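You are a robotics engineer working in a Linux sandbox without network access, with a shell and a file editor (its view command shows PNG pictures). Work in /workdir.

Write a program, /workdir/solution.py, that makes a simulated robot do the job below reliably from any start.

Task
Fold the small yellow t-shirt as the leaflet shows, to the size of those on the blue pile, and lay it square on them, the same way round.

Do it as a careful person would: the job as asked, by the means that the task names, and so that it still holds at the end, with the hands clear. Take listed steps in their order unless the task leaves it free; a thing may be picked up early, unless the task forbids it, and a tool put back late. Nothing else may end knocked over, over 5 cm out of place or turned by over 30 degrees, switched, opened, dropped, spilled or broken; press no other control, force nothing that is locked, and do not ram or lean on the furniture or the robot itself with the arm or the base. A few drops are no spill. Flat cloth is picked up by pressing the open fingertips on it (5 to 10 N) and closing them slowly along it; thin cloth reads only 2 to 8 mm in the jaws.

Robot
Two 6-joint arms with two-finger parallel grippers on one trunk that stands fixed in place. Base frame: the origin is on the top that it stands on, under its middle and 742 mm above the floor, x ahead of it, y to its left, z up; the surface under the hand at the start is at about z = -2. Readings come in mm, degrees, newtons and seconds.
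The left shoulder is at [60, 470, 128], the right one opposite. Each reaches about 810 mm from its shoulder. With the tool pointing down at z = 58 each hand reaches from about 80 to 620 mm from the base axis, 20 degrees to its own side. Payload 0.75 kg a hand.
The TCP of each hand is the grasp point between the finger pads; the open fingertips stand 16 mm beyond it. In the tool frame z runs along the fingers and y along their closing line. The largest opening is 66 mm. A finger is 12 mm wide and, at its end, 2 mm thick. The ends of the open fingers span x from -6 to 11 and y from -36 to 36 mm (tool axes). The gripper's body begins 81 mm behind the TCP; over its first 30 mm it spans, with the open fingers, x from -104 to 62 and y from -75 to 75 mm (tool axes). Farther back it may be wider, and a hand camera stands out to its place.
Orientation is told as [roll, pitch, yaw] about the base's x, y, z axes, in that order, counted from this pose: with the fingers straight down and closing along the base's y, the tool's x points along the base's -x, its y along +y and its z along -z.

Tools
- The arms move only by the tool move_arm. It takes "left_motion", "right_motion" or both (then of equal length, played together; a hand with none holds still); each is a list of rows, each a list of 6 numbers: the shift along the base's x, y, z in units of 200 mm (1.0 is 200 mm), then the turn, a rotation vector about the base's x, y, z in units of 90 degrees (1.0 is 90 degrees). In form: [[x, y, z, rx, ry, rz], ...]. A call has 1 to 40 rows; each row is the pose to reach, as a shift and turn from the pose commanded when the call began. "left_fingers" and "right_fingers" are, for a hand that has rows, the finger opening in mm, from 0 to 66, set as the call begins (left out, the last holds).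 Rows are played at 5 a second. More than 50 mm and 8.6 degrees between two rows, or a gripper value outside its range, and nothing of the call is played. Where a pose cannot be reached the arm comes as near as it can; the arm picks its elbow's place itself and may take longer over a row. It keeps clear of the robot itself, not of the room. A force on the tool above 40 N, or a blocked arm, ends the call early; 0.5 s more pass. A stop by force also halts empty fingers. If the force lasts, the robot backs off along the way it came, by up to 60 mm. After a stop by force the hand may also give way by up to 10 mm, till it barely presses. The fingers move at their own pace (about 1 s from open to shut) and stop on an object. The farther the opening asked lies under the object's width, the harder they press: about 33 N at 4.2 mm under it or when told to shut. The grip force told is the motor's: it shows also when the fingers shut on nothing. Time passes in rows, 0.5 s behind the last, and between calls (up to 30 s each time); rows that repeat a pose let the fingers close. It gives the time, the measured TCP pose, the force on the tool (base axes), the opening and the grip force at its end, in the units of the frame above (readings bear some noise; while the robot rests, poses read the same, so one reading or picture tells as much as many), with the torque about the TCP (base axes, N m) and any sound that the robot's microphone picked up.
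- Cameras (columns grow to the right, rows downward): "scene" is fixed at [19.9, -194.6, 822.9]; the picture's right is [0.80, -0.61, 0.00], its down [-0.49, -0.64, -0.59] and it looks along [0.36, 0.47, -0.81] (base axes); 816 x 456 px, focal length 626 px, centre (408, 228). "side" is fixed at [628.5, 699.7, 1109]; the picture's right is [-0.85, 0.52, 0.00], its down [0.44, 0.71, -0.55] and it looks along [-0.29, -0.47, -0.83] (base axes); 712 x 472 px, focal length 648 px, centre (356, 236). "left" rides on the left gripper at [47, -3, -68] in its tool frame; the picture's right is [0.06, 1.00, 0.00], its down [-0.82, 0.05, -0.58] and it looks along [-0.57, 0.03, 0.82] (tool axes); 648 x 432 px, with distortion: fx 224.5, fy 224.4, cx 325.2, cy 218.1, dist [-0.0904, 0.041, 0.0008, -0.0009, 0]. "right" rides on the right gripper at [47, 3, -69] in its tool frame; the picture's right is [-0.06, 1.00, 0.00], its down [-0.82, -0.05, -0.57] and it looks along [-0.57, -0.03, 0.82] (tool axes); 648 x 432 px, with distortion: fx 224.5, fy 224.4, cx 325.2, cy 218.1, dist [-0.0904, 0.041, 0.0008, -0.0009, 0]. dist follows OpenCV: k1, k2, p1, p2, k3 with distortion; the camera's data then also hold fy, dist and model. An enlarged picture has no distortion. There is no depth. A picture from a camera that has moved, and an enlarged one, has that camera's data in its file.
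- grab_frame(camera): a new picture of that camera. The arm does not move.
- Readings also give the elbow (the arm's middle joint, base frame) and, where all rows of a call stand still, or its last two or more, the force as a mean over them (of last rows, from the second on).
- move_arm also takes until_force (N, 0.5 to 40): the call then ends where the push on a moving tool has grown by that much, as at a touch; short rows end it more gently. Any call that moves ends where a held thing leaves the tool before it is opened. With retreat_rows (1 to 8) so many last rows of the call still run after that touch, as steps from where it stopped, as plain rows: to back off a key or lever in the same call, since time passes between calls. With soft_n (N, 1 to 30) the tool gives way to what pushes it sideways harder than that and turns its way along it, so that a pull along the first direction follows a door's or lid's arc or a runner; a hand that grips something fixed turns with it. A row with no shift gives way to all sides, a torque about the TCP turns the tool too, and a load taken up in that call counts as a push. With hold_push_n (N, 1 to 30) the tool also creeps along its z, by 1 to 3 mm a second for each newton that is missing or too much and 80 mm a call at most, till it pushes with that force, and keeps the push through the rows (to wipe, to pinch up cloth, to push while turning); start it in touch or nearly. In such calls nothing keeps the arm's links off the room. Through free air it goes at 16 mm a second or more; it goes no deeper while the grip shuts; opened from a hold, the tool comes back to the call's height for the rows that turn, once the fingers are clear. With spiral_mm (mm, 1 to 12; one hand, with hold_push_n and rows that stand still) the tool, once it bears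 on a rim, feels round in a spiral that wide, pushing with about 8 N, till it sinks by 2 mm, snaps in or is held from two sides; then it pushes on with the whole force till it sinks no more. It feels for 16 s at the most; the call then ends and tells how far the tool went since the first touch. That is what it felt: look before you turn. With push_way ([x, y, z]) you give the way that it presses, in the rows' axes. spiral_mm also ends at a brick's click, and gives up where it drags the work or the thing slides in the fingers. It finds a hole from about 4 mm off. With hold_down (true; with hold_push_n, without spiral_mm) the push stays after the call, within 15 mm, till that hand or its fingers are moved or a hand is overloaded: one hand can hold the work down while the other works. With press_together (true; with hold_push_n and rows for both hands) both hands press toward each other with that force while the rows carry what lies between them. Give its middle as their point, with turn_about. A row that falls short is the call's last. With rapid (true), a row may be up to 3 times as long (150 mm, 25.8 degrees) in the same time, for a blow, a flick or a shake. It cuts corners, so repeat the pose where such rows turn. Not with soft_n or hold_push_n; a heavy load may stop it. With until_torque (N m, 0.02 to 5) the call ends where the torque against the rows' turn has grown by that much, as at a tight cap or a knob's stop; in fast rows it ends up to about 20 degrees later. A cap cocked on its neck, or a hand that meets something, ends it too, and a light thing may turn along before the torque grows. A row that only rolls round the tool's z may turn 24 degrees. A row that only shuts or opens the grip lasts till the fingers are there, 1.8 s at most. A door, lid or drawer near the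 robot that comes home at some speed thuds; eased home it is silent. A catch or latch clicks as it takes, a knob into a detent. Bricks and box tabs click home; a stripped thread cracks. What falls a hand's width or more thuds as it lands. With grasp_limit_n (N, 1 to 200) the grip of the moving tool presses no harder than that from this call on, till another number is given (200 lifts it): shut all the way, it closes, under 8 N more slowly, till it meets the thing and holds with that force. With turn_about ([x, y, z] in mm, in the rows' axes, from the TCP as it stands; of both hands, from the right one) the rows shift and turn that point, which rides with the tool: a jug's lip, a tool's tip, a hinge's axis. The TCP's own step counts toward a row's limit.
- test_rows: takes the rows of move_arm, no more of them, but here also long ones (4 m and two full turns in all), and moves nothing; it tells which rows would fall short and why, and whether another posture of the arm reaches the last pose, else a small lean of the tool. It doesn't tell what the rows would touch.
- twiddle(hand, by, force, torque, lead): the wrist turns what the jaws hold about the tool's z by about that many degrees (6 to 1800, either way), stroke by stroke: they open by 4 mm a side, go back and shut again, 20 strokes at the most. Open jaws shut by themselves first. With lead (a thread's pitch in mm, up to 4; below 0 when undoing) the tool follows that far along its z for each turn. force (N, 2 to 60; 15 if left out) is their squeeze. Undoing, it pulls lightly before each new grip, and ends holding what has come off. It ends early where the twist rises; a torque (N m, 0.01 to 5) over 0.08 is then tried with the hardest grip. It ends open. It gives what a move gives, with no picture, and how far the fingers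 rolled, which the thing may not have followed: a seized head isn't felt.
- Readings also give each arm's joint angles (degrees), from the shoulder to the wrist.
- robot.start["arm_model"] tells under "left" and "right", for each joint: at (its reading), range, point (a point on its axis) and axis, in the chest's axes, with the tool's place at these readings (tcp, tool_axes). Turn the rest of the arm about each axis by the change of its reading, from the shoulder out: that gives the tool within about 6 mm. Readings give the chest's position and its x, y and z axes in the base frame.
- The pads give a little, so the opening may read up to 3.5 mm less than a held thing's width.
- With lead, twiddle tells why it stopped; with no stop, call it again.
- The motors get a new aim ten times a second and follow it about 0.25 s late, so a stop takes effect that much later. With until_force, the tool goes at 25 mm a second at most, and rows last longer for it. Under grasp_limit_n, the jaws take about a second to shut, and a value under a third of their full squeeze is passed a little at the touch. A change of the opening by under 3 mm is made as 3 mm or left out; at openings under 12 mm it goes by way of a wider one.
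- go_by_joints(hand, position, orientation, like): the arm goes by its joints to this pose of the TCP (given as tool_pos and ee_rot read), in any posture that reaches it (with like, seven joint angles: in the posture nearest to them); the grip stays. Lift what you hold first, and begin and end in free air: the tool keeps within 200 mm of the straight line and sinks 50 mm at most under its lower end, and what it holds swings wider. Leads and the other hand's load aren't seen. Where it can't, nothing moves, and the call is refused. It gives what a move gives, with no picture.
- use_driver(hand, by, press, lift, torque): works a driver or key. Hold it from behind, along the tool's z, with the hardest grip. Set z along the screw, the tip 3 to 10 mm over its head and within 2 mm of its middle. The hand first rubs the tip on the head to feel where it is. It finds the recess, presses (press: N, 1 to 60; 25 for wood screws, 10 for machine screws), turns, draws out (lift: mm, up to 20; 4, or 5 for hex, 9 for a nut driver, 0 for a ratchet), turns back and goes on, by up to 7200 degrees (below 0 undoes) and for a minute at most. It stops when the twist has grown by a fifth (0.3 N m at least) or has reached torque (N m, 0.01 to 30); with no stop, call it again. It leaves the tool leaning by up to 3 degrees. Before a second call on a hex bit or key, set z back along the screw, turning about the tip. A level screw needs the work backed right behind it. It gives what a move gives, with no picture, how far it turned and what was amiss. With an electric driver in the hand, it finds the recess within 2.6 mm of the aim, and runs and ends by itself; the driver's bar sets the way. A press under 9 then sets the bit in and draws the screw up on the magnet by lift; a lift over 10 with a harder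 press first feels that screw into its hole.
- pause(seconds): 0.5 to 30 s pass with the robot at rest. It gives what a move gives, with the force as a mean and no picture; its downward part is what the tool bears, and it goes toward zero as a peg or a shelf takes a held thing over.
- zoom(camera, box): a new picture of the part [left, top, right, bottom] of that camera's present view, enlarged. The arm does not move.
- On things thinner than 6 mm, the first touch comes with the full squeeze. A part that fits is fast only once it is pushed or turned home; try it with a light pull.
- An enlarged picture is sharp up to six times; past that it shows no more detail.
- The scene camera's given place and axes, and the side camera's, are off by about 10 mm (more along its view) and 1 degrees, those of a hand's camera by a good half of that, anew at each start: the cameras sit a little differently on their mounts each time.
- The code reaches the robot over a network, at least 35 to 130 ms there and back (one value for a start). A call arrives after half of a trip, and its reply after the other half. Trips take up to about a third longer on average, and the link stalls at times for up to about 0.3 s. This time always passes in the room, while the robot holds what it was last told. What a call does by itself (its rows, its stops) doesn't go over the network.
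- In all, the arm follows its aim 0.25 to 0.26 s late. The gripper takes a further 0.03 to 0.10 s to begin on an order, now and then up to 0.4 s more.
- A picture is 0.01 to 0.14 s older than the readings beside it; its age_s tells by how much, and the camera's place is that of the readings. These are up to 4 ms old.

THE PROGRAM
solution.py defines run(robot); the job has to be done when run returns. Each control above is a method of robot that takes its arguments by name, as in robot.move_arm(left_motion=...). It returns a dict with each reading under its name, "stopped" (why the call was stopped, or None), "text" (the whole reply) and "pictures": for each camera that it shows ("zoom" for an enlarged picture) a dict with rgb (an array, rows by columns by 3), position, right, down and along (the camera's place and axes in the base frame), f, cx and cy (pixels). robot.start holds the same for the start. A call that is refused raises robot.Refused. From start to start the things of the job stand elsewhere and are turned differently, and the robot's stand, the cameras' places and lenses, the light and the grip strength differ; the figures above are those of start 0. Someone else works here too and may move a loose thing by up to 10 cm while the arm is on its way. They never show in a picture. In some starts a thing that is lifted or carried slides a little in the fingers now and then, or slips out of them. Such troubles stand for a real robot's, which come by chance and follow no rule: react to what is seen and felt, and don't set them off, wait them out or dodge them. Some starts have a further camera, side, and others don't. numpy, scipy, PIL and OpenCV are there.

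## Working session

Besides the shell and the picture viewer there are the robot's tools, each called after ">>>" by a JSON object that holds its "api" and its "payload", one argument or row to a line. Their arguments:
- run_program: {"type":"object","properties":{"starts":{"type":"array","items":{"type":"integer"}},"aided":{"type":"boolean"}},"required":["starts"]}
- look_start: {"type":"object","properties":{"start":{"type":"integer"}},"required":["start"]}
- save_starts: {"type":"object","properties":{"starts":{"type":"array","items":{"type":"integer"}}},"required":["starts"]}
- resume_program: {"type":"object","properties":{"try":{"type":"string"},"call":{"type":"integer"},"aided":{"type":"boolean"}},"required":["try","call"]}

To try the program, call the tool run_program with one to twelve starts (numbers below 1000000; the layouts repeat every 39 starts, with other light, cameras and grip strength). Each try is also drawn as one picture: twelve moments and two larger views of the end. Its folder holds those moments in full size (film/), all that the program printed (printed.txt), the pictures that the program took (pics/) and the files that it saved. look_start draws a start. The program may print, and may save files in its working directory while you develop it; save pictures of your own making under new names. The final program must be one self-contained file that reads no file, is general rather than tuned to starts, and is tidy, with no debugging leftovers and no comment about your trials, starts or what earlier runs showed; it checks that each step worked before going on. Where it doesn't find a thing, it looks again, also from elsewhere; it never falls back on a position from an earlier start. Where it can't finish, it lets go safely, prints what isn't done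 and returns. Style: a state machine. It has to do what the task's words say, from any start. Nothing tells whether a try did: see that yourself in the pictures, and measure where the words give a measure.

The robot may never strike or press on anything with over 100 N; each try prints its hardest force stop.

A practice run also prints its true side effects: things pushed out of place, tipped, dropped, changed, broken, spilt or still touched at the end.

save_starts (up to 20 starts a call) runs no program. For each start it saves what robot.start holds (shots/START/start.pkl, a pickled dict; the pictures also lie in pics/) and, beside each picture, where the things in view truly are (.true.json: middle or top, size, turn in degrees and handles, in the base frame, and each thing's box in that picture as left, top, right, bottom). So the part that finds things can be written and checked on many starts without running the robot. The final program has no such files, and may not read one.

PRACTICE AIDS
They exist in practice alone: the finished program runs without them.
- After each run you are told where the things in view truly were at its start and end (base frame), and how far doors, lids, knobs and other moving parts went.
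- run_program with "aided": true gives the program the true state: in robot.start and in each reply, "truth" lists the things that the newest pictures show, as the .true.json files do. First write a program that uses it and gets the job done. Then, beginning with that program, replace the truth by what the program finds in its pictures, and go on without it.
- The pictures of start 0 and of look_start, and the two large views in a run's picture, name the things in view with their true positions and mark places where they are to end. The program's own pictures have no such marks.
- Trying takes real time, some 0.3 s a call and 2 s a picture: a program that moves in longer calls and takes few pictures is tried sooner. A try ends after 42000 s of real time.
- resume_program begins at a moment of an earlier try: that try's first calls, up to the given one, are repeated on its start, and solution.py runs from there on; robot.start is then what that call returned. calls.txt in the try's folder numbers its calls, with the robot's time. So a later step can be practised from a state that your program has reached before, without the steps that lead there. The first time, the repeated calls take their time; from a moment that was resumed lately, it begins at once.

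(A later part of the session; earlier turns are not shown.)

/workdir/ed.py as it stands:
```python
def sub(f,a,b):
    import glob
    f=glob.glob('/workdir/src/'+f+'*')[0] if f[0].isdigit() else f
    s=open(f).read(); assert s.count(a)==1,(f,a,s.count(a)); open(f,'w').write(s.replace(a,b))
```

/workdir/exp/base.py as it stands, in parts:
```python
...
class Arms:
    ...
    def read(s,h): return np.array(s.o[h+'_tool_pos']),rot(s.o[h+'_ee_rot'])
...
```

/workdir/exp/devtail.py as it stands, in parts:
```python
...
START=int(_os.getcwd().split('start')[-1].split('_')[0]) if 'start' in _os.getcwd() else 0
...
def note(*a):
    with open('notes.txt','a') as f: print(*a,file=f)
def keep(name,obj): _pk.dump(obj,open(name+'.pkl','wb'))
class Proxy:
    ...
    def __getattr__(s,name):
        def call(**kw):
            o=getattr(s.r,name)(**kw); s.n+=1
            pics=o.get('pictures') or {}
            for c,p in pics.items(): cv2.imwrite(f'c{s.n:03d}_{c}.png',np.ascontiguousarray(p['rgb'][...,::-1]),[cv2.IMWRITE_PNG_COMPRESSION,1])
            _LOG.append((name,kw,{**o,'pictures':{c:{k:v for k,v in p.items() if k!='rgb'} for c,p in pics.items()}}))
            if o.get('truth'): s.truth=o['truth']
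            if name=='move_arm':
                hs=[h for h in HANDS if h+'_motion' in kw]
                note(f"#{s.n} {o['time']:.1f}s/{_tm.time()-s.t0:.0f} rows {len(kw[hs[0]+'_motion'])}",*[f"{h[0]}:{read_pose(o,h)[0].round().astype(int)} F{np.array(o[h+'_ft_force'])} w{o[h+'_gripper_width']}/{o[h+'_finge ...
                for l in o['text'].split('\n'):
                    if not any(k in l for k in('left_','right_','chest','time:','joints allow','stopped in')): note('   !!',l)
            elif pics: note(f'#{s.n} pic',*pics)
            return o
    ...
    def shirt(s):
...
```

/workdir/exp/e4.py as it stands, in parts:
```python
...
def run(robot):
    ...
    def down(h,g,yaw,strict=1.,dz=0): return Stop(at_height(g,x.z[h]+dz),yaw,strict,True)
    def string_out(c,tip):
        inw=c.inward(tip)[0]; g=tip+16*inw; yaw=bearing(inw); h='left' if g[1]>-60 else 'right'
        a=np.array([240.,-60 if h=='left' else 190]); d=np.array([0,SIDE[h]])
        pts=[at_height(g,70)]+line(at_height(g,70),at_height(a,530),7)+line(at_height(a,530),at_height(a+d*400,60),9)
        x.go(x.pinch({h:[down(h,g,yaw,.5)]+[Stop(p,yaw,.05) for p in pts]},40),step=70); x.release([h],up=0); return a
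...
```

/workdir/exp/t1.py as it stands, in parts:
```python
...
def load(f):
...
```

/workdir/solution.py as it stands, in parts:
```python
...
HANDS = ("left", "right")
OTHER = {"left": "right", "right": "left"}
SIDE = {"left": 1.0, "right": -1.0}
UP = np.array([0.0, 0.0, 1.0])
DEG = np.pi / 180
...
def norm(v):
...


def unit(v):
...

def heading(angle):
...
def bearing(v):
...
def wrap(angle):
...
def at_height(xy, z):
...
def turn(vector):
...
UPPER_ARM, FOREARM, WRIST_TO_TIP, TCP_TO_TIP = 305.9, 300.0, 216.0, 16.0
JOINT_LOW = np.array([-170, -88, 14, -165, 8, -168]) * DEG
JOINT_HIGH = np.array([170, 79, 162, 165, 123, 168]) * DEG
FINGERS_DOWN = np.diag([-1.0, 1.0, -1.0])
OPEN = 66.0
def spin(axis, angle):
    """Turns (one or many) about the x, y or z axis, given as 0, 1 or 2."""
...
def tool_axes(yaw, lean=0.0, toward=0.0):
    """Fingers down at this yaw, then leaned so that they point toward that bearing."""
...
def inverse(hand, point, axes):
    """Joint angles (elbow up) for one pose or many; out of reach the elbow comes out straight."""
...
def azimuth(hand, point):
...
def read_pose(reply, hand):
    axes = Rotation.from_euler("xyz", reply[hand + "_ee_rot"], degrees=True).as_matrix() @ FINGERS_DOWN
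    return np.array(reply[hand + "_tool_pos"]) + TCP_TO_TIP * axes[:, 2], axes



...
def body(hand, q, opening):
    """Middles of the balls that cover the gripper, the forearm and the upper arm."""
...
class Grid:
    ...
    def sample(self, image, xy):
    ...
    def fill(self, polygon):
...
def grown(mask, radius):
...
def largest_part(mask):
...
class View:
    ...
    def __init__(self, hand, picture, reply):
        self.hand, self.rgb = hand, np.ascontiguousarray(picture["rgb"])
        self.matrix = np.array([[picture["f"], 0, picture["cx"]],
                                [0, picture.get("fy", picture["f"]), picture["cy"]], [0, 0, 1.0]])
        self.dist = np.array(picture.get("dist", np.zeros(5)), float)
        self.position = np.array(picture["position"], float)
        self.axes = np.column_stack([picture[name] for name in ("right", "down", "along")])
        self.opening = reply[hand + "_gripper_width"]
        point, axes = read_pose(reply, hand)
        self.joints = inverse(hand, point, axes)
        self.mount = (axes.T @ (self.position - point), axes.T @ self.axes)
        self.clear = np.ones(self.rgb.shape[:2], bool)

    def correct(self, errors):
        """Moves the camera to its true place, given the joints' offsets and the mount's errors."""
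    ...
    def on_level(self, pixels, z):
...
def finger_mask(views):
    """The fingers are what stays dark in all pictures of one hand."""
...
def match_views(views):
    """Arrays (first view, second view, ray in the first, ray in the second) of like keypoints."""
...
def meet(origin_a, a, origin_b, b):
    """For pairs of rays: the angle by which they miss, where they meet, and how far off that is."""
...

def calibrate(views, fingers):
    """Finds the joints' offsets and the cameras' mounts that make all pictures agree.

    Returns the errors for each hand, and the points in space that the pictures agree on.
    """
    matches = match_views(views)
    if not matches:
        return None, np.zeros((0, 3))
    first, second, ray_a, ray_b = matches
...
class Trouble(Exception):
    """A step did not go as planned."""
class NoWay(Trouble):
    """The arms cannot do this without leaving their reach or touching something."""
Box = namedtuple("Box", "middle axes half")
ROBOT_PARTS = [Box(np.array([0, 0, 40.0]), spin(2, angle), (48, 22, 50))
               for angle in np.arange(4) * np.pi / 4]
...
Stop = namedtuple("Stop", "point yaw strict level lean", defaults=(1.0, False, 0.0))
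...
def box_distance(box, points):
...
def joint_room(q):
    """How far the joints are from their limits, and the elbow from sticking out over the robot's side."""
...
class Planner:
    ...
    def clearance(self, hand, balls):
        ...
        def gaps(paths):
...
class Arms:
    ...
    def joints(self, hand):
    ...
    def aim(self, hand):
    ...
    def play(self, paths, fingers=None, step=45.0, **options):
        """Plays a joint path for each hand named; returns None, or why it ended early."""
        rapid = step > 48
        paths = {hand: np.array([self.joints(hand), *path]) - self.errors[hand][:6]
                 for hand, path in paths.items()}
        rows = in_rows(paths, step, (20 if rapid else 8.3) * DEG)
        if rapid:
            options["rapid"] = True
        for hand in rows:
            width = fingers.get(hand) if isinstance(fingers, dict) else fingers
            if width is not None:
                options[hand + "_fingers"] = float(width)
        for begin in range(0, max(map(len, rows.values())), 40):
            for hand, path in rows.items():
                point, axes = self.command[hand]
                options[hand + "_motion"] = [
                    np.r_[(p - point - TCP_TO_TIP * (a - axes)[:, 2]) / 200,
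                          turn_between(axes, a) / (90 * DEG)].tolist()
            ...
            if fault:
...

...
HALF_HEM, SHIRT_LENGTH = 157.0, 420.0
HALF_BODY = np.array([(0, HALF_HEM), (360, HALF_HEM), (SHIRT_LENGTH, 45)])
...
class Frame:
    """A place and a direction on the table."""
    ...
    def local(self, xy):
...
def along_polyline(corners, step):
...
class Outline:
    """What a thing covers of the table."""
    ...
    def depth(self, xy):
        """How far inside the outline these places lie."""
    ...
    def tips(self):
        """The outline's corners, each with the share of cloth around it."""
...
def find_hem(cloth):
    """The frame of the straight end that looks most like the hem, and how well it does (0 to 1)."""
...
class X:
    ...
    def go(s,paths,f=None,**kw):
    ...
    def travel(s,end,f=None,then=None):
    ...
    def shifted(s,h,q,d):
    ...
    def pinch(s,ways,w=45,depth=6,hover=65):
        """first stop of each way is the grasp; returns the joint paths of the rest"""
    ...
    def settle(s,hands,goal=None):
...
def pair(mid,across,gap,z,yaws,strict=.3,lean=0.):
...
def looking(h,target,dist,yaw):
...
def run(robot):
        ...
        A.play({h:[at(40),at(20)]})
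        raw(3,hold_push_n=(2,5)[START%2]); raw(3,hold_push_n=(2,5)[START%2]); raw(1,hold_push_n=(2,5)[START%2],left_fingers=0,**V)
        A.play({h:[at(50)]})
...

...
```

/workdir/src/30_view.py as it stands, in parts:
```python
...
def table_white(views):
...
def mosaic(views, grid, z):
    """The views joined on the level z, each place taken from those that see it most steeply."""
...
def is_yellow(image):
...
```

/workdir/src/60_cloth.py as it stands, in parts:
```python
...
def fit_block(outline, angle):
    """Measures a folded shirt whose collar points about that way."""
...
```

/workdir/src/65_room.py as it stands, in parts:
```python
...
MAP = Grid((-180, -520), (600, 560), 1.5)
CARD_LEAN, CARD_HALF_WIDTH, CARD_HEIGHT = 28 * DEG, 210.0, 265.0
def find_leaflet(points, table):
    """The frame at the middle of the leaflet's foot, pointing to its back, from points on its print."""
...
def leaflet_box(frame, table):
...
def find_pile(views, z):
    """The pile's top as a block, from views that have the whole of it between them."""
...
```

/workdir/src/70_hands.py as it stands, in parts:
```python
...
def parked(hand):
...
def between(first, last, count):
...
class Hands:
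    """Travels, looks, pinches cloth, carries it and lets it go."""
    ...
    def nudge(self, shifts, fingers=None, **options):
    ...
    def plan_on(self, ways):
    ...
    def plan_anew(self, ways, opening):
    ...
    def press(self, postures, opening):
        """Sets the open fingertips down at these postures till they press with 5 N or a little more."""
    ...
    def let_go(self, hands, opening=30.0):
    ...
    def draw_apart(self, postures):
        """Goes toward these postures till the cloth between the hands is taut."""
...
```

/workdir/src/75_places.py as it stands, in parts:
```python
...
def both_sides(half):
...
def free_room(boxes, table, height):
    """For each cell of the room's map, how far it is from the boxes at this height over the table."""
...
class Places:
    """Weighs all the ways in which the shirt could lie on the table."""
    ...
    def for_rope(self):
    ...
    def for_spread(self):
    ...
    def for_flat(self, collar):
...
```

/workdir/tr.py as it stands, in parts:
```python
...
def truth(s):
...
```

View /workdir/v/a.png

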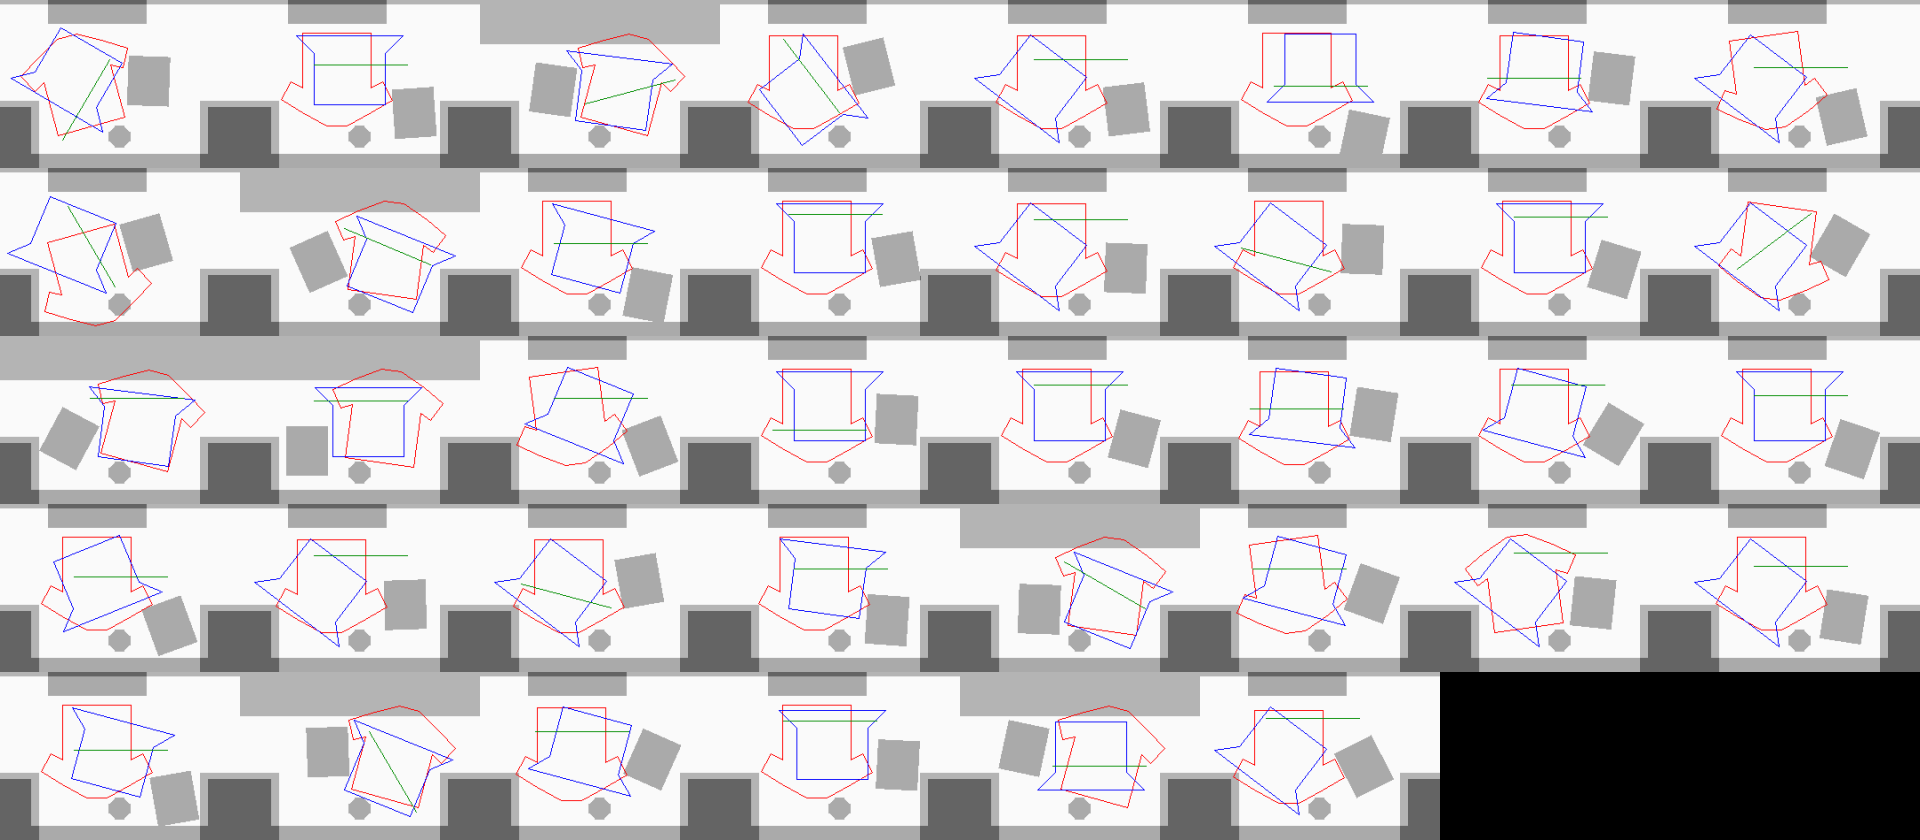

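```bash
cd /workdir && python3 - <<'E'
from ed import sub
sub('75','''def free_room(boxes, table, height):
    """For each cell of the room's map, how far it is from the boxes at this height over the table."""
    points = at_height(ROOM.xy, table + height)
    return np.minimum.reduce([box_distance(Box(box.middle, box.axes, np.add(box.half, [0, 0, 30])), points)
                              for box in boxes])
''','''def free_room(boxes, table):
    """For each cell of the room's map, how far it is from where the boxes stand on the table."""
    points = at_height(ROOM.xy, table + 6)
    distance = np.minimum.reduce([box_distance(box, points) for box in boxes])
    return np.maximum(distance, 0) - ROOM.cell * ndimage.distance_transform_edt(distance <= 0)
''')
sub('75',"tall, planner.table, 3)","tall, planner.table)"); sub('75',"plates, planner.table, 3)","plates, planner.table)")
sub('65','''def pile_box(''','''def height_of(block, points):
    """The height of a folded thing's top, from the points in space that lie on it."""
    u, v = block.frame.local(points).T
    on_top = (u > 15) & (u < block.length - 25) & (abs(v) < block.width / 2 - 15) & (abs(points[:, 2] - 50) < 50)
    return np.median(points[on_top, 2]) if on_top.sum() >= 5 else None


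def pile_box(''')
sub('40','''def calibrate(''','''def points_in_space(views):
    """The points that views with true camera places agree on."""
    matches = match_views(views)
    if not matches:
        return np.zeros((0, 3))
    first, second, ray_a, ray_b = matches
    position, axes = np.array([view.position for view in views]), np.array([view.axes for view in views])
    a, b = np.einsum("nij,nj->ni", axes[first], ray_a), np.einsum("nij,nj->ni", axes[second], ray_b)
    miss, points, _ = meet(position[first], a, position[second], b)
    return points[(abs(miss) < 0.012) & (norm(a - b) > 0.15)]


def calibrate(''')
E
cat > src/80_job.py <<'E'

# ---------------------------------------------------------------- the job

# The left hand's poses for the first look (the right's are mirrored): place, yaw, lean and its bearing.
FIRST_LOOKS = [((230, 250, 380), 0, 0, 0), ((290, 230, 330), 70, 10, 0), ((185, 235, 330), -60, 3, 0),
               ((220, 170, 280), -110, 10, 0), ((200, 200, 300), 0, 18, 90), ((170, 190, 280), 110, 10, 0),
               ((200, 190, 200), 30, 20, 0), ((230, 190, 300), 0, -12, 0)]
MOST_ROUNDS = 12

Sight = namedtuple("Sight", "cloth image views")
Grasp = namedtuple("Grasp", "point ridge")


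def first_possible(attempt, options):
    """What the attempt gives for the first of the options that the arms can do."""
    for option in options:
        try:
            return attempt(option)
        except NoWay:
            continue
    raise NoWay("the arms can do it in none of the ways")


def abreast(middle, across, gap, z, ridges, strict, lean=(0.0, 0.0)):
    """Stops for two hands that hold an edge between them; across is the bearing from right to left."""
    return {hand: Stop(at_height(middle + SIDE[hand] * gap / 2 * heading(across), z),
                       ridges[hand] + across, strict, False, lean) for hand in HANDS}


def by_hand(stops):
    return {hand: [pair[hand] for pair in stops] for hand in stops[0]}


def leftward(v):
    """The bearing of the line from the right hand to the left, counted so that it passes through +y."""
    return np.pi / 2 + wrap(bearing(v) - np.pi / 2)


class Job:
    """The state machine. Each state is a method that does one step, checks it and names the next state."""

    def __init__(self, robot):
        self.robot, self.hands = robot, Hands(robot)
        self.planner, self.arms = self.hands.planner, self.hands.arms
        self.leaflet = self.leaflet_home = self.pile = self.sight = self.hem = None
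        self.pile_top, self.far_edge, self.rounds = 0.0, 600.0, 0
        self.room, self.places = None, {}
        self.last_held, self.tail = [], None
        self.undone = "the shirt is not spread out"

    def run(self):
        state = self.look_around
        while state:
            try:
                state = state()
            except (Trouble, self.robot.Refused) as trouble:
                state = self.recover(state, trouble)

    # ------------------------------------------------------------ getting to know the table

    def look_from(self, looks, take):
        views = []
        for point, yaw, lean, toward in looks:
            ways = {}
            for hand in HANDS:
                place = np.multiply(point, [1, SIDE[hand], 1])
                outward = azimuth(hand, place)
                axes = tool_axes(outward + SIDE[hand] * yaw * DEG, lean * DEG, outward + SIDE[hand] * toward * DEG)
                ways[hand] = [inverse(hand, place, axes)]
            self.hands.go(ways, OPEN, step=80)
            views += [take(hand) for hand in HANDS]
        return views

    def look_around(self):
        """Calibrates the hands' cameras, and finds the leaflet, the pile and the table."""
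        hands = self.hands
        views = self.look_from(FIRST_LOOKS, self.arms.view)
        for hand in HANDS:
            own = [view for view in views if view.hand == hand]
            hands.fingers[hand], hands.white[hand] = finger_mask(own), table_white(own)
            for view in own:
                view.clear, view.white = ~grown(hands.fingers[hand], 3), hands.white[hand]
        errors, points = calibrate(views, hands.fingers)
        if len(points) < 50:
            raise Trouble("the pictures do not agree")
        self.arms.errors = errors
        for view in views:
            view.correct(errors[view.hand])
        self.pile = find_pile(views, 30.0)
        self.pile_top = self.pile and height_of(self.pile, points)
        if self.pile_top is None:
            raise Trouble("the pile is not found")
        self.set_leaflet(find_leaflet(points, 0.0))
        self.look_at_pile()
        self.feel_table(is_yellow(mosaic(views, ROOM, 10.0)))
        self.set_leaflet(find_leaflet(points, self.planner.table))
        if self.leaflet is None:
            self.far_edge = find_far_edge(views, self.planner.table)
        return self.make_room

    def set_leaflet(self, frame):
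        """Without a leaflet ahead, the hands keep out of the unseen room behind the robot."""
        self.leaflet = frame
        self.planner.things["leaflet"] = (leaflet_box(frame, self.planner.table) if frame else
                                          Box(np.array([-300, 0, 120]), np.eye(3), (200, 400, 150)))

    def look_at_pile(self):
        for _ in range(3):
            middle = at_height(self.pile.frame.place((self.pile.length / 2, 0)), self.pile_top)
            hand = "left" if middle[1] > 0 else "right"
            view = first_possible(lambda yaw: self.look_down(hand, middle, 430, yaw),
                                  self.pile.frame.angle + np.pi / 2 * np.array([1, -1, 0, 2]))
            pile = find_pile([view], self.pile_top) or find_pile(self.look_from(FIRST_LOOKS[:4], self.hands.view),
                                                                 self.pile_top)
            if pile is None:
                continue
            moved, self.pile = norm(pile.frame.origin - self.pile.frame.origin), pile
            self.planner.things["pile"] = pile_box(pile, self.planner.table, self.pile_top + 5)
            if moved < 25 and pile.dent < 15:
                return
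        raise Trouble("the pile is not found")

    def look_down(self, hand, target, distance, yaw):
        self.hands.travel({hand: [looking(hand, target, distance, yaw)], OTHER[hand]: [parked(OTHER[hand])]}, OPEN)
        return self.hands.view(hand)

    def feel_table(self, shirt):
        """Each hand touches the bare table at a free spot."""
        room = Places(self.planner, 370)
        free = np.minimum.reduce([room.tall, room.low + 30, ROOM.cell * ndimage.distance_transform_edt(~shirt) + 30])
        ways = {}
        for hand in HANDS:
            score = np.minimum(free, 90) - 0.1 * norm(ROOM.xy - [260, SIDE[hand] * 190])
            spot = ROOM.xy.reshape(-1, 2)[np.argmax(score - 100 * (SIDE[hand] * ROOM.xy[..., 1] < 110))]
            ways[hand] = [Stop(at_height(spot, 8.0), azimuth(hand, spot), 1.0, True)]
        self.hands.press({hand: path[0] for hand, path in self.hands.plan_anew(ways, 30)[0].items()}, 30)
        self.hands.level = {hand: self.hands.tips(hand)[2] for hand in HANDS}
        self.planner.table = np.mean(list(self.hands.level.values()))
        self.hands.nudge(dict.fromkeys(HANDS, 80 * UP))

    def choose_places(self):
        self.room = Places(self.planner, self.far_edge)
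        self.places = {"rope": self.room.for_rope(), "spread": self.room.for_spread(),
                       "flat": self.room.for_flat(self.pile.frame.angle + np.pi)}

    def make_room(self):
        """Sets the leaflet back for the time being if the shirt could not lie flat before it."""
        self.choose_places()
        if self.leaflet and self.places["flat"][0].cost > 1.0:
            ends = self.leaflet.place(both_sides((0, CARD_HALF_WIDTH)))
            if ends[:, 0].min() < 490:
                self.leaflet_home = self.leaflet_home or self.leaflet
                self.slide_leaflet(Frame((515, self.leaflet.origin[1]), 0.0))
                self.choose_places()
        return self.assess

    def look_at_leaflet(self):
        views = []
        for looks in ([FIRST_LOOKS[4], FIRST_LOOKS[6], FIRST_LOOKS[7]], FIRST_LOOKS[:3]):
            views += self.look_from(looks, self.hands.view)
            frame = find_leaflet(points_in_space(views), self.planner.table)
            if frame:
                return self.set_leaflet(frame)
        raise Trouble("the leaflet is not found")

    def slide_leaflet(self, goal):
        """Takes the leaflet by its two side edges and slides it there, or as far as it goes lightly."""
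        frames = [Frame(x[:2], x[2]) for x in np.linspace([*self.leaflet.origin, self.leaflet.angle],
                                                          [*goal.origin, goal.angle], 5)]

        def way(hand, dip, skew, roll):
            finger = turn([0, 0, SIDE[hand] * skew]) @ [0, -SIDE[hand] * np.cos(dip), -np.sin(dip)]
            side = roll * unit(np.cross([1, 0, 0], finger))
            tool = np.column_stack([side, np.cross(finger, side), finger])
            path = []
            for frame, back in [(frames[0], 95), *((frame, 0) for frame in frames), (frames[-1], 70)]:
                card = spin(2, frame.angle) @ spin(1, CARD_LEAN)
                point = card @ ([0, SIDE[hand] * (CARD_HALF_WIDTH - 32), 105] - back * finger)
                path.append(inverse(hand, at_height(frame.origin, self.planner.table) + point, card @ tool))
            path = np.array(path)
            gap = self.planner.clearance(hand, body(hand, path[:1], 50)).min()
            return (min(joint_room(path).min(), 0.2) - 0.3 * skew - 0.02 * max(0, 10 - gap)
                    - 0.1 * abs(np.diff(path, axis=0)).max()), path

        paths = {hand: max((way(hand, dip * DEG, skew * DEG, roll) for dip in (22, 32) for skew in (0, 8, 16, 24)
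                            for roll in (1, -1)), key=lambda found: found[0])[1] for hand in HANDS}
        paths = {hand: np.clip(path, JOINT_LOW, JOINT_HIGH) for hand, path in paths.items()}
        self.hands.travel({hand: [shifted(hand, path[0], [-90, 0, 70]), path[0]] for hand, path in paths.items()}, 56)
        try:
            self.hands.go({hand: path[1:2] for hand, path in paths.items()}, step=20)
            self.hands.nudge(dict.fromkeys(HANDS, 0), 0, grasp_limit_n=14)
            self.hands.go({hand: path[2:-1] for hand, path in paths.items()}, step=20, until_force=13)
        finally:
            self.hands.nudge(dict.fromkeys(HANDS, 0), 50, grasp_limit_n=200)
            self.hands.go({hand: [shifted(hand, self.arms.joints(hand), extra - 75 * self.arms.aim(hand)[1][:, 2])
                                  for extra in ([0, 0, 0], [-100, 0, 80])] for hand in HANDS})
        self.hands.travel({hand: [parked(hand)] for hand in HANDS}, OPEN)
        self.look_at_leaflet()

    # ------------------------------------------------------------ spreading the shirt out

    def look(self, height=4.0):
        """The shirt from above, looked for to the sides as well if it is not in the middle."""
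        middle = self.places["flat"][0].frame.place((SHIRT_LENGTH / 2, 0))
        views = []
        for x, y in (np.clip(middle, [200, -110], [280, 110]), (200, -170), (200, 170)):
            self.hands.travel({hand: [looking(hand, np.array([x, y + SIDE[hand] * 115, 0]), 440,
                                              -SIDE[hand] * np.pi / 2)] for hand in HANDS}, OPEN)
            views += [self.hands.view(hand) for hand in HANDS]
            image = mosaic(views, MAP, self.planner.table + height)
            mask = self.shirt_in(image)
            cut_off = (grown(mask, 3) & (image.max(2) == 0)).sum() > 30
            if mask.sum() > 4000 and not (cut_off and len(views) < 6):
                self.sight = Sight(Outline(MAP, mask), image, views)
                return self.sight.cloth
        raise Trouble("the shirt is not found")

    def shirt_in(self, image):
        mask = is_yellow(image)
        if self.leaflet:
            mask &= self.leaflet.local(MAP.xy)[..., 0] < np.where(
                abs(self.leaflet.local(MAP.xy)[..., 1]) < 1.3 * CARD_HALF_WIDTH, 70, 999)
        return ndimage.binary_fill_holes(largest_part(grown(grown(mask, -1), 1)))

    def print_shows(self):
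        inner = grown(self.sight.cloth.mask, -4)
        foreign = ~is_yellow(self.sight.image) & (self.sight.image[..., 2] > 0.22)
        return grown(inner & foreign, -1).sum() > 25

    def assess(self):
        """Looks at how the shirt lies and chooses the step that opens it further."""
        self.rounds += 1
        if self.rounds > MOST_ROUNDS:
            return self.finish
        self.undone = "the shirt is not spread out"
        cloth = self.look()
        self.hem, likeness = find_hem(cloth)
        if likeness > 0.72 and cloth.area > 85000:
            return self.fold_sides if self.lies_flat(likeness) else self.lay_by_hem
        return self.spread if self.far_pairs() else self.string_out

    def lies_flat(self, likeness):
        cloth = self.sight.cloth
        u, v = self.hem.local(cloth.rim).T
        shoulders = cloth.depth(self.hem.place(both_sides(along_polyline(HALF_BODY[1:], 15))))
        return (likeness > 0.8 and not self.print_shows() and u.max() > SHIRT_LENGTH - 30
                and shoulders.min() > -35 and min(v.max(), -v.min()) > HALF_HEM + 18)

    def on_cloth(self, hand, grasp, strict=1.0, lean=(0.0, 0.0), thickness=0.0):
        """The stop at which the hand pinches there, on whatever the cloth lies on."""
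        z = self.hands.level[hand]
        for box in [self.planner.things["pile"], *(box for box in ROBOT_PARTS if box.half[2] < 20)]:
            if box_distance(box, at_height(grasp.point, box.middle[2])) < 8:
                z = box.middle[2] + box.half[2]
        return Stop(at_height(grasp.point, z + thickness), grasp.ridge, strict, True, lean)

    def corners(self):
        """A grasp just inside each corner of the outline, with how blunt and hemmed in that corner is."""
        cloth, found = self.sight.cloth, []
        for tip, share in cloth.tips():
            inward = cloth.inward(tip)[0]
            point = tip + 14 * inward
            crowded = max(0.0, 25 - ROOM.sample(np.minimum(self.room.tall, self.room.low), point))
            found.append((Grasp(point, bearing(inward)), 150 * share + min(2 * crowded, 80)))
        return found

    def far_pairs(self):
        """Pairs of corners so far apart that they are ends of the shirt, other than those last held."""
        pairs = []
        for (a, cost_a), (b, cost_b) in itertools.permutations(self.corners(), 2):
            span = norm(a.point - b.point)
            again = sum(min(norm(a.point - held), norm(b.point - held)) < 70 for held in self.last_held) == 2
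            if span > 375 and not again and unit(a.point - b.point)[1] > -0.2:
                pairs.append((cost_a + cost_b - span - 20 * unit(a.point - b.point)[1], {"left": a, "right": b}))
        return [pair for _, pair in sorted(pairs, key=lambda found: found[0])]

    def rope_stops(self, hand, start, ridge, place):
        """Lifts the shirt clear from the start and draws it out along the table."""
        side = place.left * SIDE[hand]
        top, end = at_height(place.frame.place((0, -190 * side)), 520), at_height(place.frame.place((0, 215 * side)), 50)
        self.last_held, self.tail = [], top[:2]
        return [Stop(point, ridge, 0.02) for point in [*between(start, top, 7), *between(top, end, 9)]]

    def string_out(self):
        """Hangs the shirt from one corner and lays it down lengthwise, so that its far end comes out."""
        middle, tail = self.sight.cloth.points.mean(0), self.tail
        corners = sorted(self.corners(), key=lambda corner: corner[1] + (
            -norm(corner[0].point - middle) if tail is None else norm(corner[0].point - tail)))
        first = "left" if self.pile.frame.origin[1] < 0 else "right"

        def plan(option):
            (grasp, _), hand, place = option
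            down = self.on_cloth(hand, grasp, 0.5)
            above = down.point + 70 * UP
            stops = [down, Stop(above, grasp.ridge, 0.5), *self.rope_stops(hand, above, grasp.ridge, place)]
            return self.hands.plan_anew({hand: stops}, 36)[0]

        paths = first_possible(plan, itertools.product(corners, (first, OTHER[first]), self.places["rope"][:3]))
        self.hands.go(self.hands.pinch(paths, 36), step=70)
        self.hands.let_go(paths)
        return self.assess

    def lay_stops(self, place, ridges, gap, depth, inset):
        """Lowers the hanging shirt so that it trails behind the hands and ends flat at the place."""
        frame, table = place.frame, self.planner.table
        track = [(depth + 12, depth + 25), *np.linspace((depth, depth - 20), (inset + 30, 24), 9), (inset, 9)]
        return [abreast(frame.place((u, 0)), leftward(place.left * frame.across), gap, table + z, ridges,
                        0.1 if z > 150 else 1.0) for u, z in track]

    def plan_lift(self, grasps, opening, place, gaps, depth, inset, lean=(0.0, 0.0)):
        """Plans the whole of picking up two corners, drawing them apart and laying the shirt at the place."""
        line = grasps["left"].point - grasps["right"].point
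        start = np.r_[grasps["right"].point + line / 2, leftward(line), min(gaps[0], norm(line)), 70]
        end = np.r_[place.frame.place((depth + 12, 0)), leftward(place.left * place.frame.across), gaps[0], depth + 25]
        ridges = {hand: grasps[hand].ridge - start[2] for hand in HANDS}
        stops = [{hand: self.on_cloth(hand, grasps[hand], 1.0, lean) for hand in HANDS}]
        stops += [abreast(x[:2], *x[2:], ridges, 0.1) for x in np.linspace(start, end, 7)]
        stops += self.lay_stops(place, ridges, gaps[1], depth, inset)
        paths = self.hands.plan_anew(by_hand(stops), opening)[0]
        return {hand: path[:9] for hand, path in paths.items()}, ridges, place

    def lift_and_lay(self, plan, opening, most_gap, depth, inset):
        paths, ridges, place = plan
        paths = self.hands.pinch(paths, opening)
        self.hands.go({hand: [*path[:-1], 0.85 * path[-2] + 0.15 * path[-1]] for hand, path in paths.items()}, step=70)
        self.hands.draw_apart({hand: path[-1] for hand, path in paths.items()})
        gap = min(self.hands.gap() + 2, most_gap)
        self.hands.go(self.hands.plan_on(by_hand(self.lay_stops(place, ridges, gap, depth, inset))), step=60)
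        self.last_held = [self.hands.tips(hand)[:2] for hand in HANDS]
        self.tail = place.frame.place((depth + 100, 0))
        self.hands.let_go(HANDS)
        return self.assess

    def spread(self):
        """Hangs the shirt between two far corners and lays it down broadside."""
        def plan(option):
            grasps, place = option
            span = norm(grasps["left"].point - grasps["right"].point)
            return self.plan_lift(grasps, 36, place, (min(span - 15, 420), 470), 310, 0)

        try:
            found = first_possible(plan, itertools.product(self.far_pairs()[:4], self.places["spread"][:4]))
        except NoWay:
            return self.string_out
        return self.lift_and_lay(found, 36, 470, 310, 0)

    def lay_by_hem(self):
        """Hangs the shirt from the hem's corners and lays it flat, face down."""
        flip = -1 if self.print_shows() else 1
        inset, side_inset, slant, opening, gap, lean = self.hem_grasp()

        def plan(option):
            place, left = option
            if left * self.hem.across[1] < -0.45:
                raise NoWay("the arms would cross")
            grasps = {hand: Grasp(self.hem.place((inset, sign * (HALF_HEM - side_inset))), self.hem.angle + sign * slant)
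                      for hand, sign in (("left", left), ("right", -left))}
            return self.plan_lift(grasps, opening, place, (gap - 25, gap), SHIRT_LENGTH - 10, inset, lean * self.hem.along)

        places = self.places["flat"]
        final = [(place, place.left * flip) for place in places[:8] if place.cost < places[0].cost + 2]
        halfway = [(place, left) for place in places if abs(place.frame.across[0]) > 0.95 for left in (1, -1)]
        try:
            found = first_possible(plan, final + halfway)
        except NoWay:
            return self.string_out
        return self.lift_and_lay(found, opening, gap, SHIRT_LENGTH - 10, inset)

    # ------------------------------------------------------------ ending

    def recover(self, state, trouble):
        """Puts down whatever is held and gets the hands clear, so that the job can go on from a new look."""
        print("%s: %s" % (state.__name__, str(trouble)[:60]))
        hands = self.hands
        try:
            holders = sorted((hand for hand in hands.holding if self.arms.opening(hand) >= 0.5),
                             key=lambda hand: SIDE[hand] * self.pile.frame.origin[1])[:1]
            hands.holding = set(holders)
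            hands.let_go([hand for hand in HANDS if hand not in holders])
            for hand in holders:
                hands.travel({OTHER[hand]: [parked(OTHER[hand])]})
                hands.go(first_possible(lambda place: hands.plan_on(
                    {hand: self.rope_stops(hand, hands.tips(hand) + 30 * UP, 0.0, place)}), self.places["rope"][:4]), step=70)
                hands.let_go([hand])
        except (Trouble, self.robot.Refused):
            hands.holding = set()
            self.arms.play({hand: [shifted(hand, self.arms.joints(hand), 40 * UP)] for hand in HANDS}, 30)
        return self.assess if self.places else None

    def finish(self):
        if self.leaflet_home:
            self.look_at_leaflet()
            self.slide_leaflet(self.leaflet_home)
        self.hands.travel({hand: [parked(hand)] for hand in HANDS}, OPEN)

E
cat >> src/65_room.py <<'E'

def find_far_edge(views, table):
    return 420.0

E
cat > exp/e7.py <<'E'

STARTS=[1015, 1020, 1025, 1033, 1036, 1050, 1019, 1024, 1037, 1035, 1031, 1051]
class Dev(Job):
    def __init__(s,robot):
        Job.__init__(s,robot); s.K=STARTS.index(START) if START in STARTS else 0
    def hem_grasp(s):
        return [(7,10,0,30,268,0.),(9,9,np.pi/4,32,282,.4),(4,10,np.pi/2,26,290,.4)][s.K%3]
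    def arc(s,h,a,b,yaw,z1=14,n=6,lean=.45):
        H=.38*norm(b-a); d=unit(b-a)
        return [s.on_cloth(h,Grasp(a,yaw),1,lean*d)]+[Stop(at_height(a+(b-a)*(f-.07*np.sin(2*np.pi*f)),s.hands.level[h]+z1*f+H*np.sin(np.pi*f)**.9*(f<1)),yaw,1,False,lean*d*np.cos(np.pi*f)) for f in np.linspace(0,1,n+1)[1:]]
    def fold(s,W,opening=None):
        H=s.hands; H.go(H.pinch(H.plan_anew(W,opening)[0],opening) if opening else H.plan_on({h:w[1:] for h,w in W.items()}),step=35)
        H.settle({h:w[-1].point for h,w in W.items()}); H.let_go(W,22)
    def fold_sides(s):
        try: s.folding()
        except Trouble as e: note(_tb.format_exc()); s.hands.holding=set(); s.hands.let_go(HANDS); s.look()
        return s.finish
    def folding(s):
        H=s.hands; K=s.K; fr=s.hem; F=89.; mode=K%4; sd={h:np.sign(fr.across[1])*SIDE[h] for h in HANDS}
        def cuff(c,g):
            R=fr.local(c.rim)*[1,g]; R=R[(R[:,0]>190)&(R[:,0]<390)&(R[:,1]>0)]; d=heading(105*DEG); e=R[R@d>(R@d).max()-20]; return (e.mean(0)-9*d)*[1,g]
        def pull():
            c=s.sight.cloth; note('cuffs',[cuff(c,g) for g in(1,-1)])
            W={h:[s.on_cloth(h,Grasp(fr.place(cuff(c,g)),fr.angle+g*110*DEG)),Stop(at_height(fr.place(cuff(c,g)+[0,4*g]),35),fr.angle+g*110*DEG),Stop(at_height(fr.place(CUFF*[1,g]),25),fr.angle+g*115*DEG)] for h,g in sd.items()}
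            H.go(H.pinch(H.plan_anew(W,30)[0],30),step=20); H.settle({h:w[-1].point for h,w in W.items()}); note('pulled',H.gap())
        def sleeve(h,g,a=None):
            a=CUFF*[1,g] if a is None else a; return s.arc(h,fr.place(a),fr.place((a[0]+4,2*F*g-a[1]+g*10)),fr.angle+np.pi/2)
        def corner(h,g):
            a=np.array([12,g*(HALF_HEM-8)]); return s.arc(h,fr.place(a),fr.place((a[0],2*F*g-a[1]+g*8)),fr.angle+np.pi/2)
        def relook():
            nonlocal fr
            H.let_go(HANDS); fr=find_hem(s.look())[0]
        if mode in(0,3):
            pull(); relook(); C={g:cuff(s.sight.cloth,g) for g in(1,-1)}
            for h,g in sd.items():
                done=False
                for a,b in ((h,OTHER[h]),(OTHER[h],h)) if mode==0 else ():
                    try: s.fold({a:corner(a,g),b:sleeve(b,g,C[g])},30); done=True; break
                    except NoWay as e: note(e)
                if done: continue
                for i,w in enumerate((sleeve(h,g,C[g]),corner(h,g))[::1 if mode==0 else -1]):
                    s.fold({h:w},30)
                    if i==0 and h=='left': s.look()
        else:
            if mode==2: s.fold({h:corner(h,g) for h,g in sd.items()},26); s.look()
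            pull()
            for h,g in sd.items():
                s.fold({h:sleeve(h,g)})
                if H.holding: H.travel({h:[parked(h)]})
            if mode==1: s.look(); s.fold({h:corner(h,g) for h,g in sd.items()},26)
        B=fit_block(s.look(8),fr.angle); note('strip',np.array(B[1:])); fr=B.frame; v=K%3; u0=(9,6,14)[v]; u1=2*(B.length-221)-u0-(14,24,14)[v]
        if v==2:
            h='left' if fr.origin[1]>0 else 'right'; s.fold({h:s.arc(h,fr.place((u0,0)),fr.place((u1,0)),fr.angle,24,10)},66)
        else: s.fold({h:s.arc(h,fr.place((u0,g*62)),fr.place((u1,g*(62-(0 if v else 12)))),fr.angle+v*np.pi/2,24,10) for h,g in sd.items()},30)
        B=fit_block(s.look(14),fr.angle); note('packet',np.array(B[1:])); s.robot.grab_frame(camera='scene'); s.look_at_pile()
        T=(0,1,2,3,0,1,2,3,2,0,3,2)[K]; s.transfer(B,T in(1,2),T<2,True,s.planner.table)
        h='left' if s.pile.frame.origin[1]>0 else 'right'
        for k in range(2):
            v=first_possible(lambda yaw: s.look_down(h,at_height(s.pile.frame.place((110,0)),s.pile_top),430,yaw),s.pile.frame.angle+np.pi/2*np.array([1,-1,0,2])); im=mosaic([v],MAP,s.pile_top+16); s.show(im); s.robot.grab_frame(camera='scene')
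            B=fit_block(Outline(MAP,s.shirt_in(im)),s.pile.frame.angle); note('laid',s.pile.frame.local(B.frame.origin),(B.frame.angle-s.pile.frame.angle)/DEG,np.array(B[1:]))
            if k==0: s.transfer(B,True,False,False,s.pile_top)
    def transfer(s,B,byfold,two,flip,z0):
        H=s.hands; fr=B.frame; pf=s.pile.frame; pz=s.pile_top+6
        if byfold: u0=8; cl=np.pi/2; dep=B.length-20; ue=14; dr=-1; W=40
        else: u0=B.length-(62 if two else 55); cl=0; dep=u0; ue=u0; dr=1; W=36
        l0=-dr*fr.along*.6; l1=-dr*pf.along*.8; mid=fr.place((u0,0)); m1=fr.place((u0-dr*dep*.6,0)); m2=pf.place((ue-dr*(dep+12),0)); top=pz+dep+35
        down=[*np.linspace((ue-dr*(dep+10),pz+dep),(ue-dr*20,pz+30),6),(ue,pz+13)]
        if two:
            sd={h:np.sign(fr.across[1])*SIDE[h] for h in HANDS}; g={h:fr.place((u0,sd[h]*64)) for h in HANDS}; a0=leftward(g['left']-g['right']); Y={h:fr.angle+cl-a0 for h in HANDS}; gp=128-(0 if byfold else 26); a1=leftward(pf.across*np.sign(pf.across[1]))
            L=[{h:s.on_cloth(h,Grasp(g[h],Y[h]+a0),1,l0,6) for h in HANDS}]+[abreast(mid+(m1-mid)*f,a0,gp,25+(top-25)*f,Y,1,l0*(1-f)) for f in(.1,.4,.7,1)]+[abreast(m1+(m2-m1)*f,a0+(a1-a0)*f,gp,top,Y,1) for f in np.linspace(0,1,7)[1:]]
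            Wy=by_hand(L+[abreast(pf.place((u,0)),a1,gp,z,Y,1,l1*i/6) for i,(u,z) in enumerate(down)])
            try: Q=H.plan_anew(Wy,W)[0]
            except NoWay: note('one hand instead'); return s.transfer(B,byfold,False,flip,z0)
        else:
            h='left' if pf.origin[1]>0 else 'right'; a0=fr.angle+cl; a1=a0+wrap(pf.angle+np.pi*flip-fr.angle)
            Wy={h:[s.on_cloth(h,Grasp(mid,a0),1,l0,6)]+[Stop(at_height(mid+(m1-mid)*f,z0+25+(top-25-z0)*f),a0,1,False,l0*(1-f)) for f in(.1,.4,.7,1)]+[Stop(at_height(m1+(m2-m1)*f,top),a0+(a1-a0)*f) for f in np.linspace(0,1,7)[1:]]+[Stop(at_height(pf.place((u,0)),z),a1,2,False,l1*i/6) for i,(u,z) in enumerate(down)]}
            Q=H.plan_anew(Wy,W)[0]
        Q=H.pinch(Q,W); H.go({h:q[:10] for h,q in Q.items()}); s.robot.grab_frame(camera='side' if 'side' in s.robot.start['pictures'] else 'scene'); H.go({h:q[10:] for h,q in Q.items()},step=30); H.settle({h:w[-1].point for h,w in Wy.items()}); H.let_go(Q,30)
E
cat > exp/devjob.py <<'E'

class DevLog(Dev):
    def show(s,im):
        n=s.robot.n; cv2.imwrite(f'o{n:03d}.png',np.uint8(np.clip(im[::-1,::-1,::-1]*210,0,255))[30:470,40:-60]); keep(f'o{n:03d}',(s.robot.shirt(),np.float16(im)))
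    def look(s,*a):
        c=Dev.look(s,*a); s.show(s.sight.image); return c
    def choose_places(s):
        Dev.choose_places(s); note('places',{k:(v[0].frame.origin,round(v[0].frame.angle/DEG),round(v[0].cost,1)) for k,v in s.places.items()},'level',s.hands.level,'pile',s.pile.frame.place((s.pile.length/2,0)),round(s.pile.frame.angle/DEG),np.array([*s.pile[1:],s.pile_top]),'leaflet',s.leaflet and (s.leaflet.origin,round(s.leaflet.angle/DEG)))
        keep('cal',(s.arms.errors,s.hands.white,s.hands.fingers,None))
    def assess(s):
        n=Dev.assess(s); h,l=find_hem(s.sight.cloth); note('ROUND',s.rounds,'area',int(s.sight.cloth.area),'like',round(l,2),'len',h and h.local(s.sight.cloth.rim).max(0),'print',s.print_shows(),'->',n.__name__); return n
    def recover(s,state,t):
        note('TROUBLE',state.__name__,t,_tb.format_exc().split('\n')[3:-2:2] if isinstance(t,NoWay) else ''); return Dev.recover(s,state,t)
def run(robot): DevLog(robot).run()
E
cat > mk.sh <<'E'
#!/bin/sh
cat src/[0-9]*.py exp/$1.py exp/devjob.py exp/devtail.py > solution.py
E
cat > fake.py <<'E'
# kinematic dry run of solution.py with drawn shapes: catches plain bugs and reach problems before a slow try
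import sys,os,pickle,glob,numpy as np
sys.path.insert(0,'/workdir'); from tr import truth
from scipy.spatial.transform import Rotation as Rot
s=int(sys.argv[1]); os.makedirs(f'/tmp/f_start{s}',exist_ok=True)
st=pickle.load(open(f'shots/{s%39}/start.pkl','rb')); th=truth(s%39)
src=open('solution.py').read(); os.chdir(f'/tmp/f_start{s}'); open('notes.txt','w'); [os.remove(f) for f in glob.glob('o*')]
G={}; exec(compile(src,'/workdir/solution.py','exec'),G); Frame=G['Frame']; MAP=G['MAP']; DEG=np.pi/180; import cv2
p=([t for t in th if 'blue' in t['name']]+[dict(centre=[40,-210],yaw=-93)])[0]; PF=Frame(p['centre'][:2],p['yaw']*DEG+np.pi/2)
l=([t for t in th if t['name']=='leaflet']+[dict(centre=[-300,0] if PF.origin[1]>0 else [450,20],yaw=-100)])[0]; a=l['yaw']*DEG+np.pi/2; W={'leaf':Frame(np.array(l['centre'][:2])-94*G['heading'](a),a)}
def pts():
    r=np.random.rand(600,2); z=r[:,0]*240+15
    return np.r_[np.c_[W['leaf'].place(np.c_[z*np.tan(28*DEG),r[:,1]*410-205]),z],np.c_[PF.place(r*140-70),z*0+34]]
G['calibrate']=lambda V,F:({h:np.zeros(12) for h in F},pts()); G['points_in_space']=lambda V:pts()
sym=lambda T:np.r_[np.array(T),np.array(T)[::-1]*[1,-1]]
c=[t for t in th if 'yellow' in t['name']]; W['shape']=Frame(c[0]['centre'][:2] if c else(150,130),1.).place([(-90,-80),(-90,80),(60,90),(130,0),(60,-90)]); W['print']=None
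J=G['Job']
def hook(name,f):
    if not hasattr(J,name): return
    old=getattr(J,name)
    def new(self,*a):
        r=old(self,*a); f(self,*a); return r
    new.__name__=name; setattr(J,name,new)
FLAT=sym([(0,155),(245,155),(220,205),(300,250),(360,155),(420,45)])
hook('slide_leaflet',lambda j,g:(W.update(leaf=g),j.set_leaflet(g)))
hook('string_out',lambda j:W.update(shape=j.places['rope'][0].frame.place([(0,220),(70,0),(0,-210),(-70,0)])))
def laid(j,plan,o,gap,*a):
    f=W['frame']=plan[2].frame; W.update(shape=f.place(FLAT if gap<400 else sym([(0,245),(80,200),(60,155),(305,155)])),print=None if gap<400 else f.place((70,0)))
hook('lift_and_lay',laid)
oldlook=J.look
def look(j,height=4.):
    if height==8: W['shape']=W['frame'].place(sym([(0,90),(395,90),(420,45)]))
    if height==14: W['shape']=W['frame'].place(sym([(200,90),(395,90),(420,45)]))
    return oldlook(j,height)
J.look=look
class R:
    class Refused(Exception): pass
    start=st; o=dict(st,pictures={})
    def move_arm(s,**kw):
        o=s.o=dict(s.o); o['stopped']=None
        for h in('left','right'):
            if h+'_motion' in kw:
                p0=np.array(o[h+'_tool_pos']); r0=Rot.from_euler('xyz',o[h+'_ee_rot'],degrees=True)
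                for r in np.array(kw[h+'_motion']):
                    o[h+'_tool_pos']=list(p0+200*r[:3]); o[h+'_ee_rot']=list((Rot.from_rotvec(r[3:]*np.pi/2)*r0).as_euler('xyz',degrees=True))
                    q=G['inverse'](h,*G['read_pose'](o,h))
                    if np.any(q<G['JOINT_LOW']-.04)|np.any(q>G['JOINT_HIGH']+.04): print('limit',round(o['time']),h,np.degrees(q).round())
                P=G['read_pose'](o,h)[0]; onp=(abs(PF.local(P))<[118,100]).all(); o[h+'_ft_force']=[0,0,12*(P[2]<40*onp)]
                n=len(kw[h+'_motion'])
                if h+'_fingers' in kw:
                    if o[h+'_gripper_width']==3 and onp and kw[h+'_fingers']>3: W.update(shape=PF.place(sym([(-110,90),(90,90),(110,45)])),print=PF.place((0,0)))
                    o[h+'_gripper_width']=max(3,kw[h+'_fingers'])
        o['time']+=.2*n+.6+3*('hold_push_n' in kw); return o
    def grab_frame(s,camera):
        q=st['pictures'].get(camera,st['pictures']['scene']); p=dict(q)
        if camera in('left','right'):
            a,A=G['read_pose'](st,camera); b,B=G['read_pose'](s.o,camera)
            p['position']=b+B@A.T@(q['position']-a)
            for k in('right','down','along'): p[k]=B@A.T@q[k]
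            v=G['View'](camera,p,s.o); yy,xx=np.mgrid[:432:2,:648:2]; px=np.c_[xx.ravel(),yy.ravel()]+.5; im=np.zeros((216,324,3),np.uint8)+200
            def paint(poly,z,c): im[MAP.sample(np.float32(MAP.fill(poly)),v.on_level(px,z)).reshape(216,324)>.5]=c
            paint(PF.place(sym([(-109,89),(88,89),(109,45)])),34,(60,100,170)); z=50 if np.abs(W['shape'].mean(0)-PF.origin).max()<60 else 4; paint(W['shape'],z,(200,170,60))
            if W['print'] is not None: paint(W['print']+np.array([(-20,-20),(20,0),(-20,20)]),z,(60,70,120))
            im=im.repeat(2,0).repeat(2,1); im[200:,200:240]=0; im[200:,400:440]=0; p['rgb']=im
        return dict(pictures={camera:p})
G['Arms'].pressed=lambda *a:None
r=R(); G['run'](r); print(s,s%39,'time',round(r.o['time']))
E
./mk.sh e7; nproc; for s in 1015 1020 1025 1033 1036 1050 1019 1024 1037 1035 1031 1051; do echo $s; done | OMP_NUM_THREADS=1 xargs -P 6 -n1 python3 fake.py; grep -h -A12 "Traceback" /tmp/f_start10*/notes.txt | grep -v "^#" | cut -c1-200 | head -60
```

```text
2
look_around: the arms can do it in none of the ways
1050 36 time 14
look_around: the arms can do it in none of the ways
1015 1 time 14
look_around: the arms can do it in none of the ways
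1036 22 time 14
look_around: the arms can do it in none of the ways
1024 10 time 14
look_around: the arms can do it in none of the ways
1037 23 time 14
look_around: the arms can do it in none of the ways
1031 17 time 15
1025 11 time 175
1020 6 time 176
1033 19 time 200
1019 5 time 222
1035 21 time 205
1051 37 time 206
```

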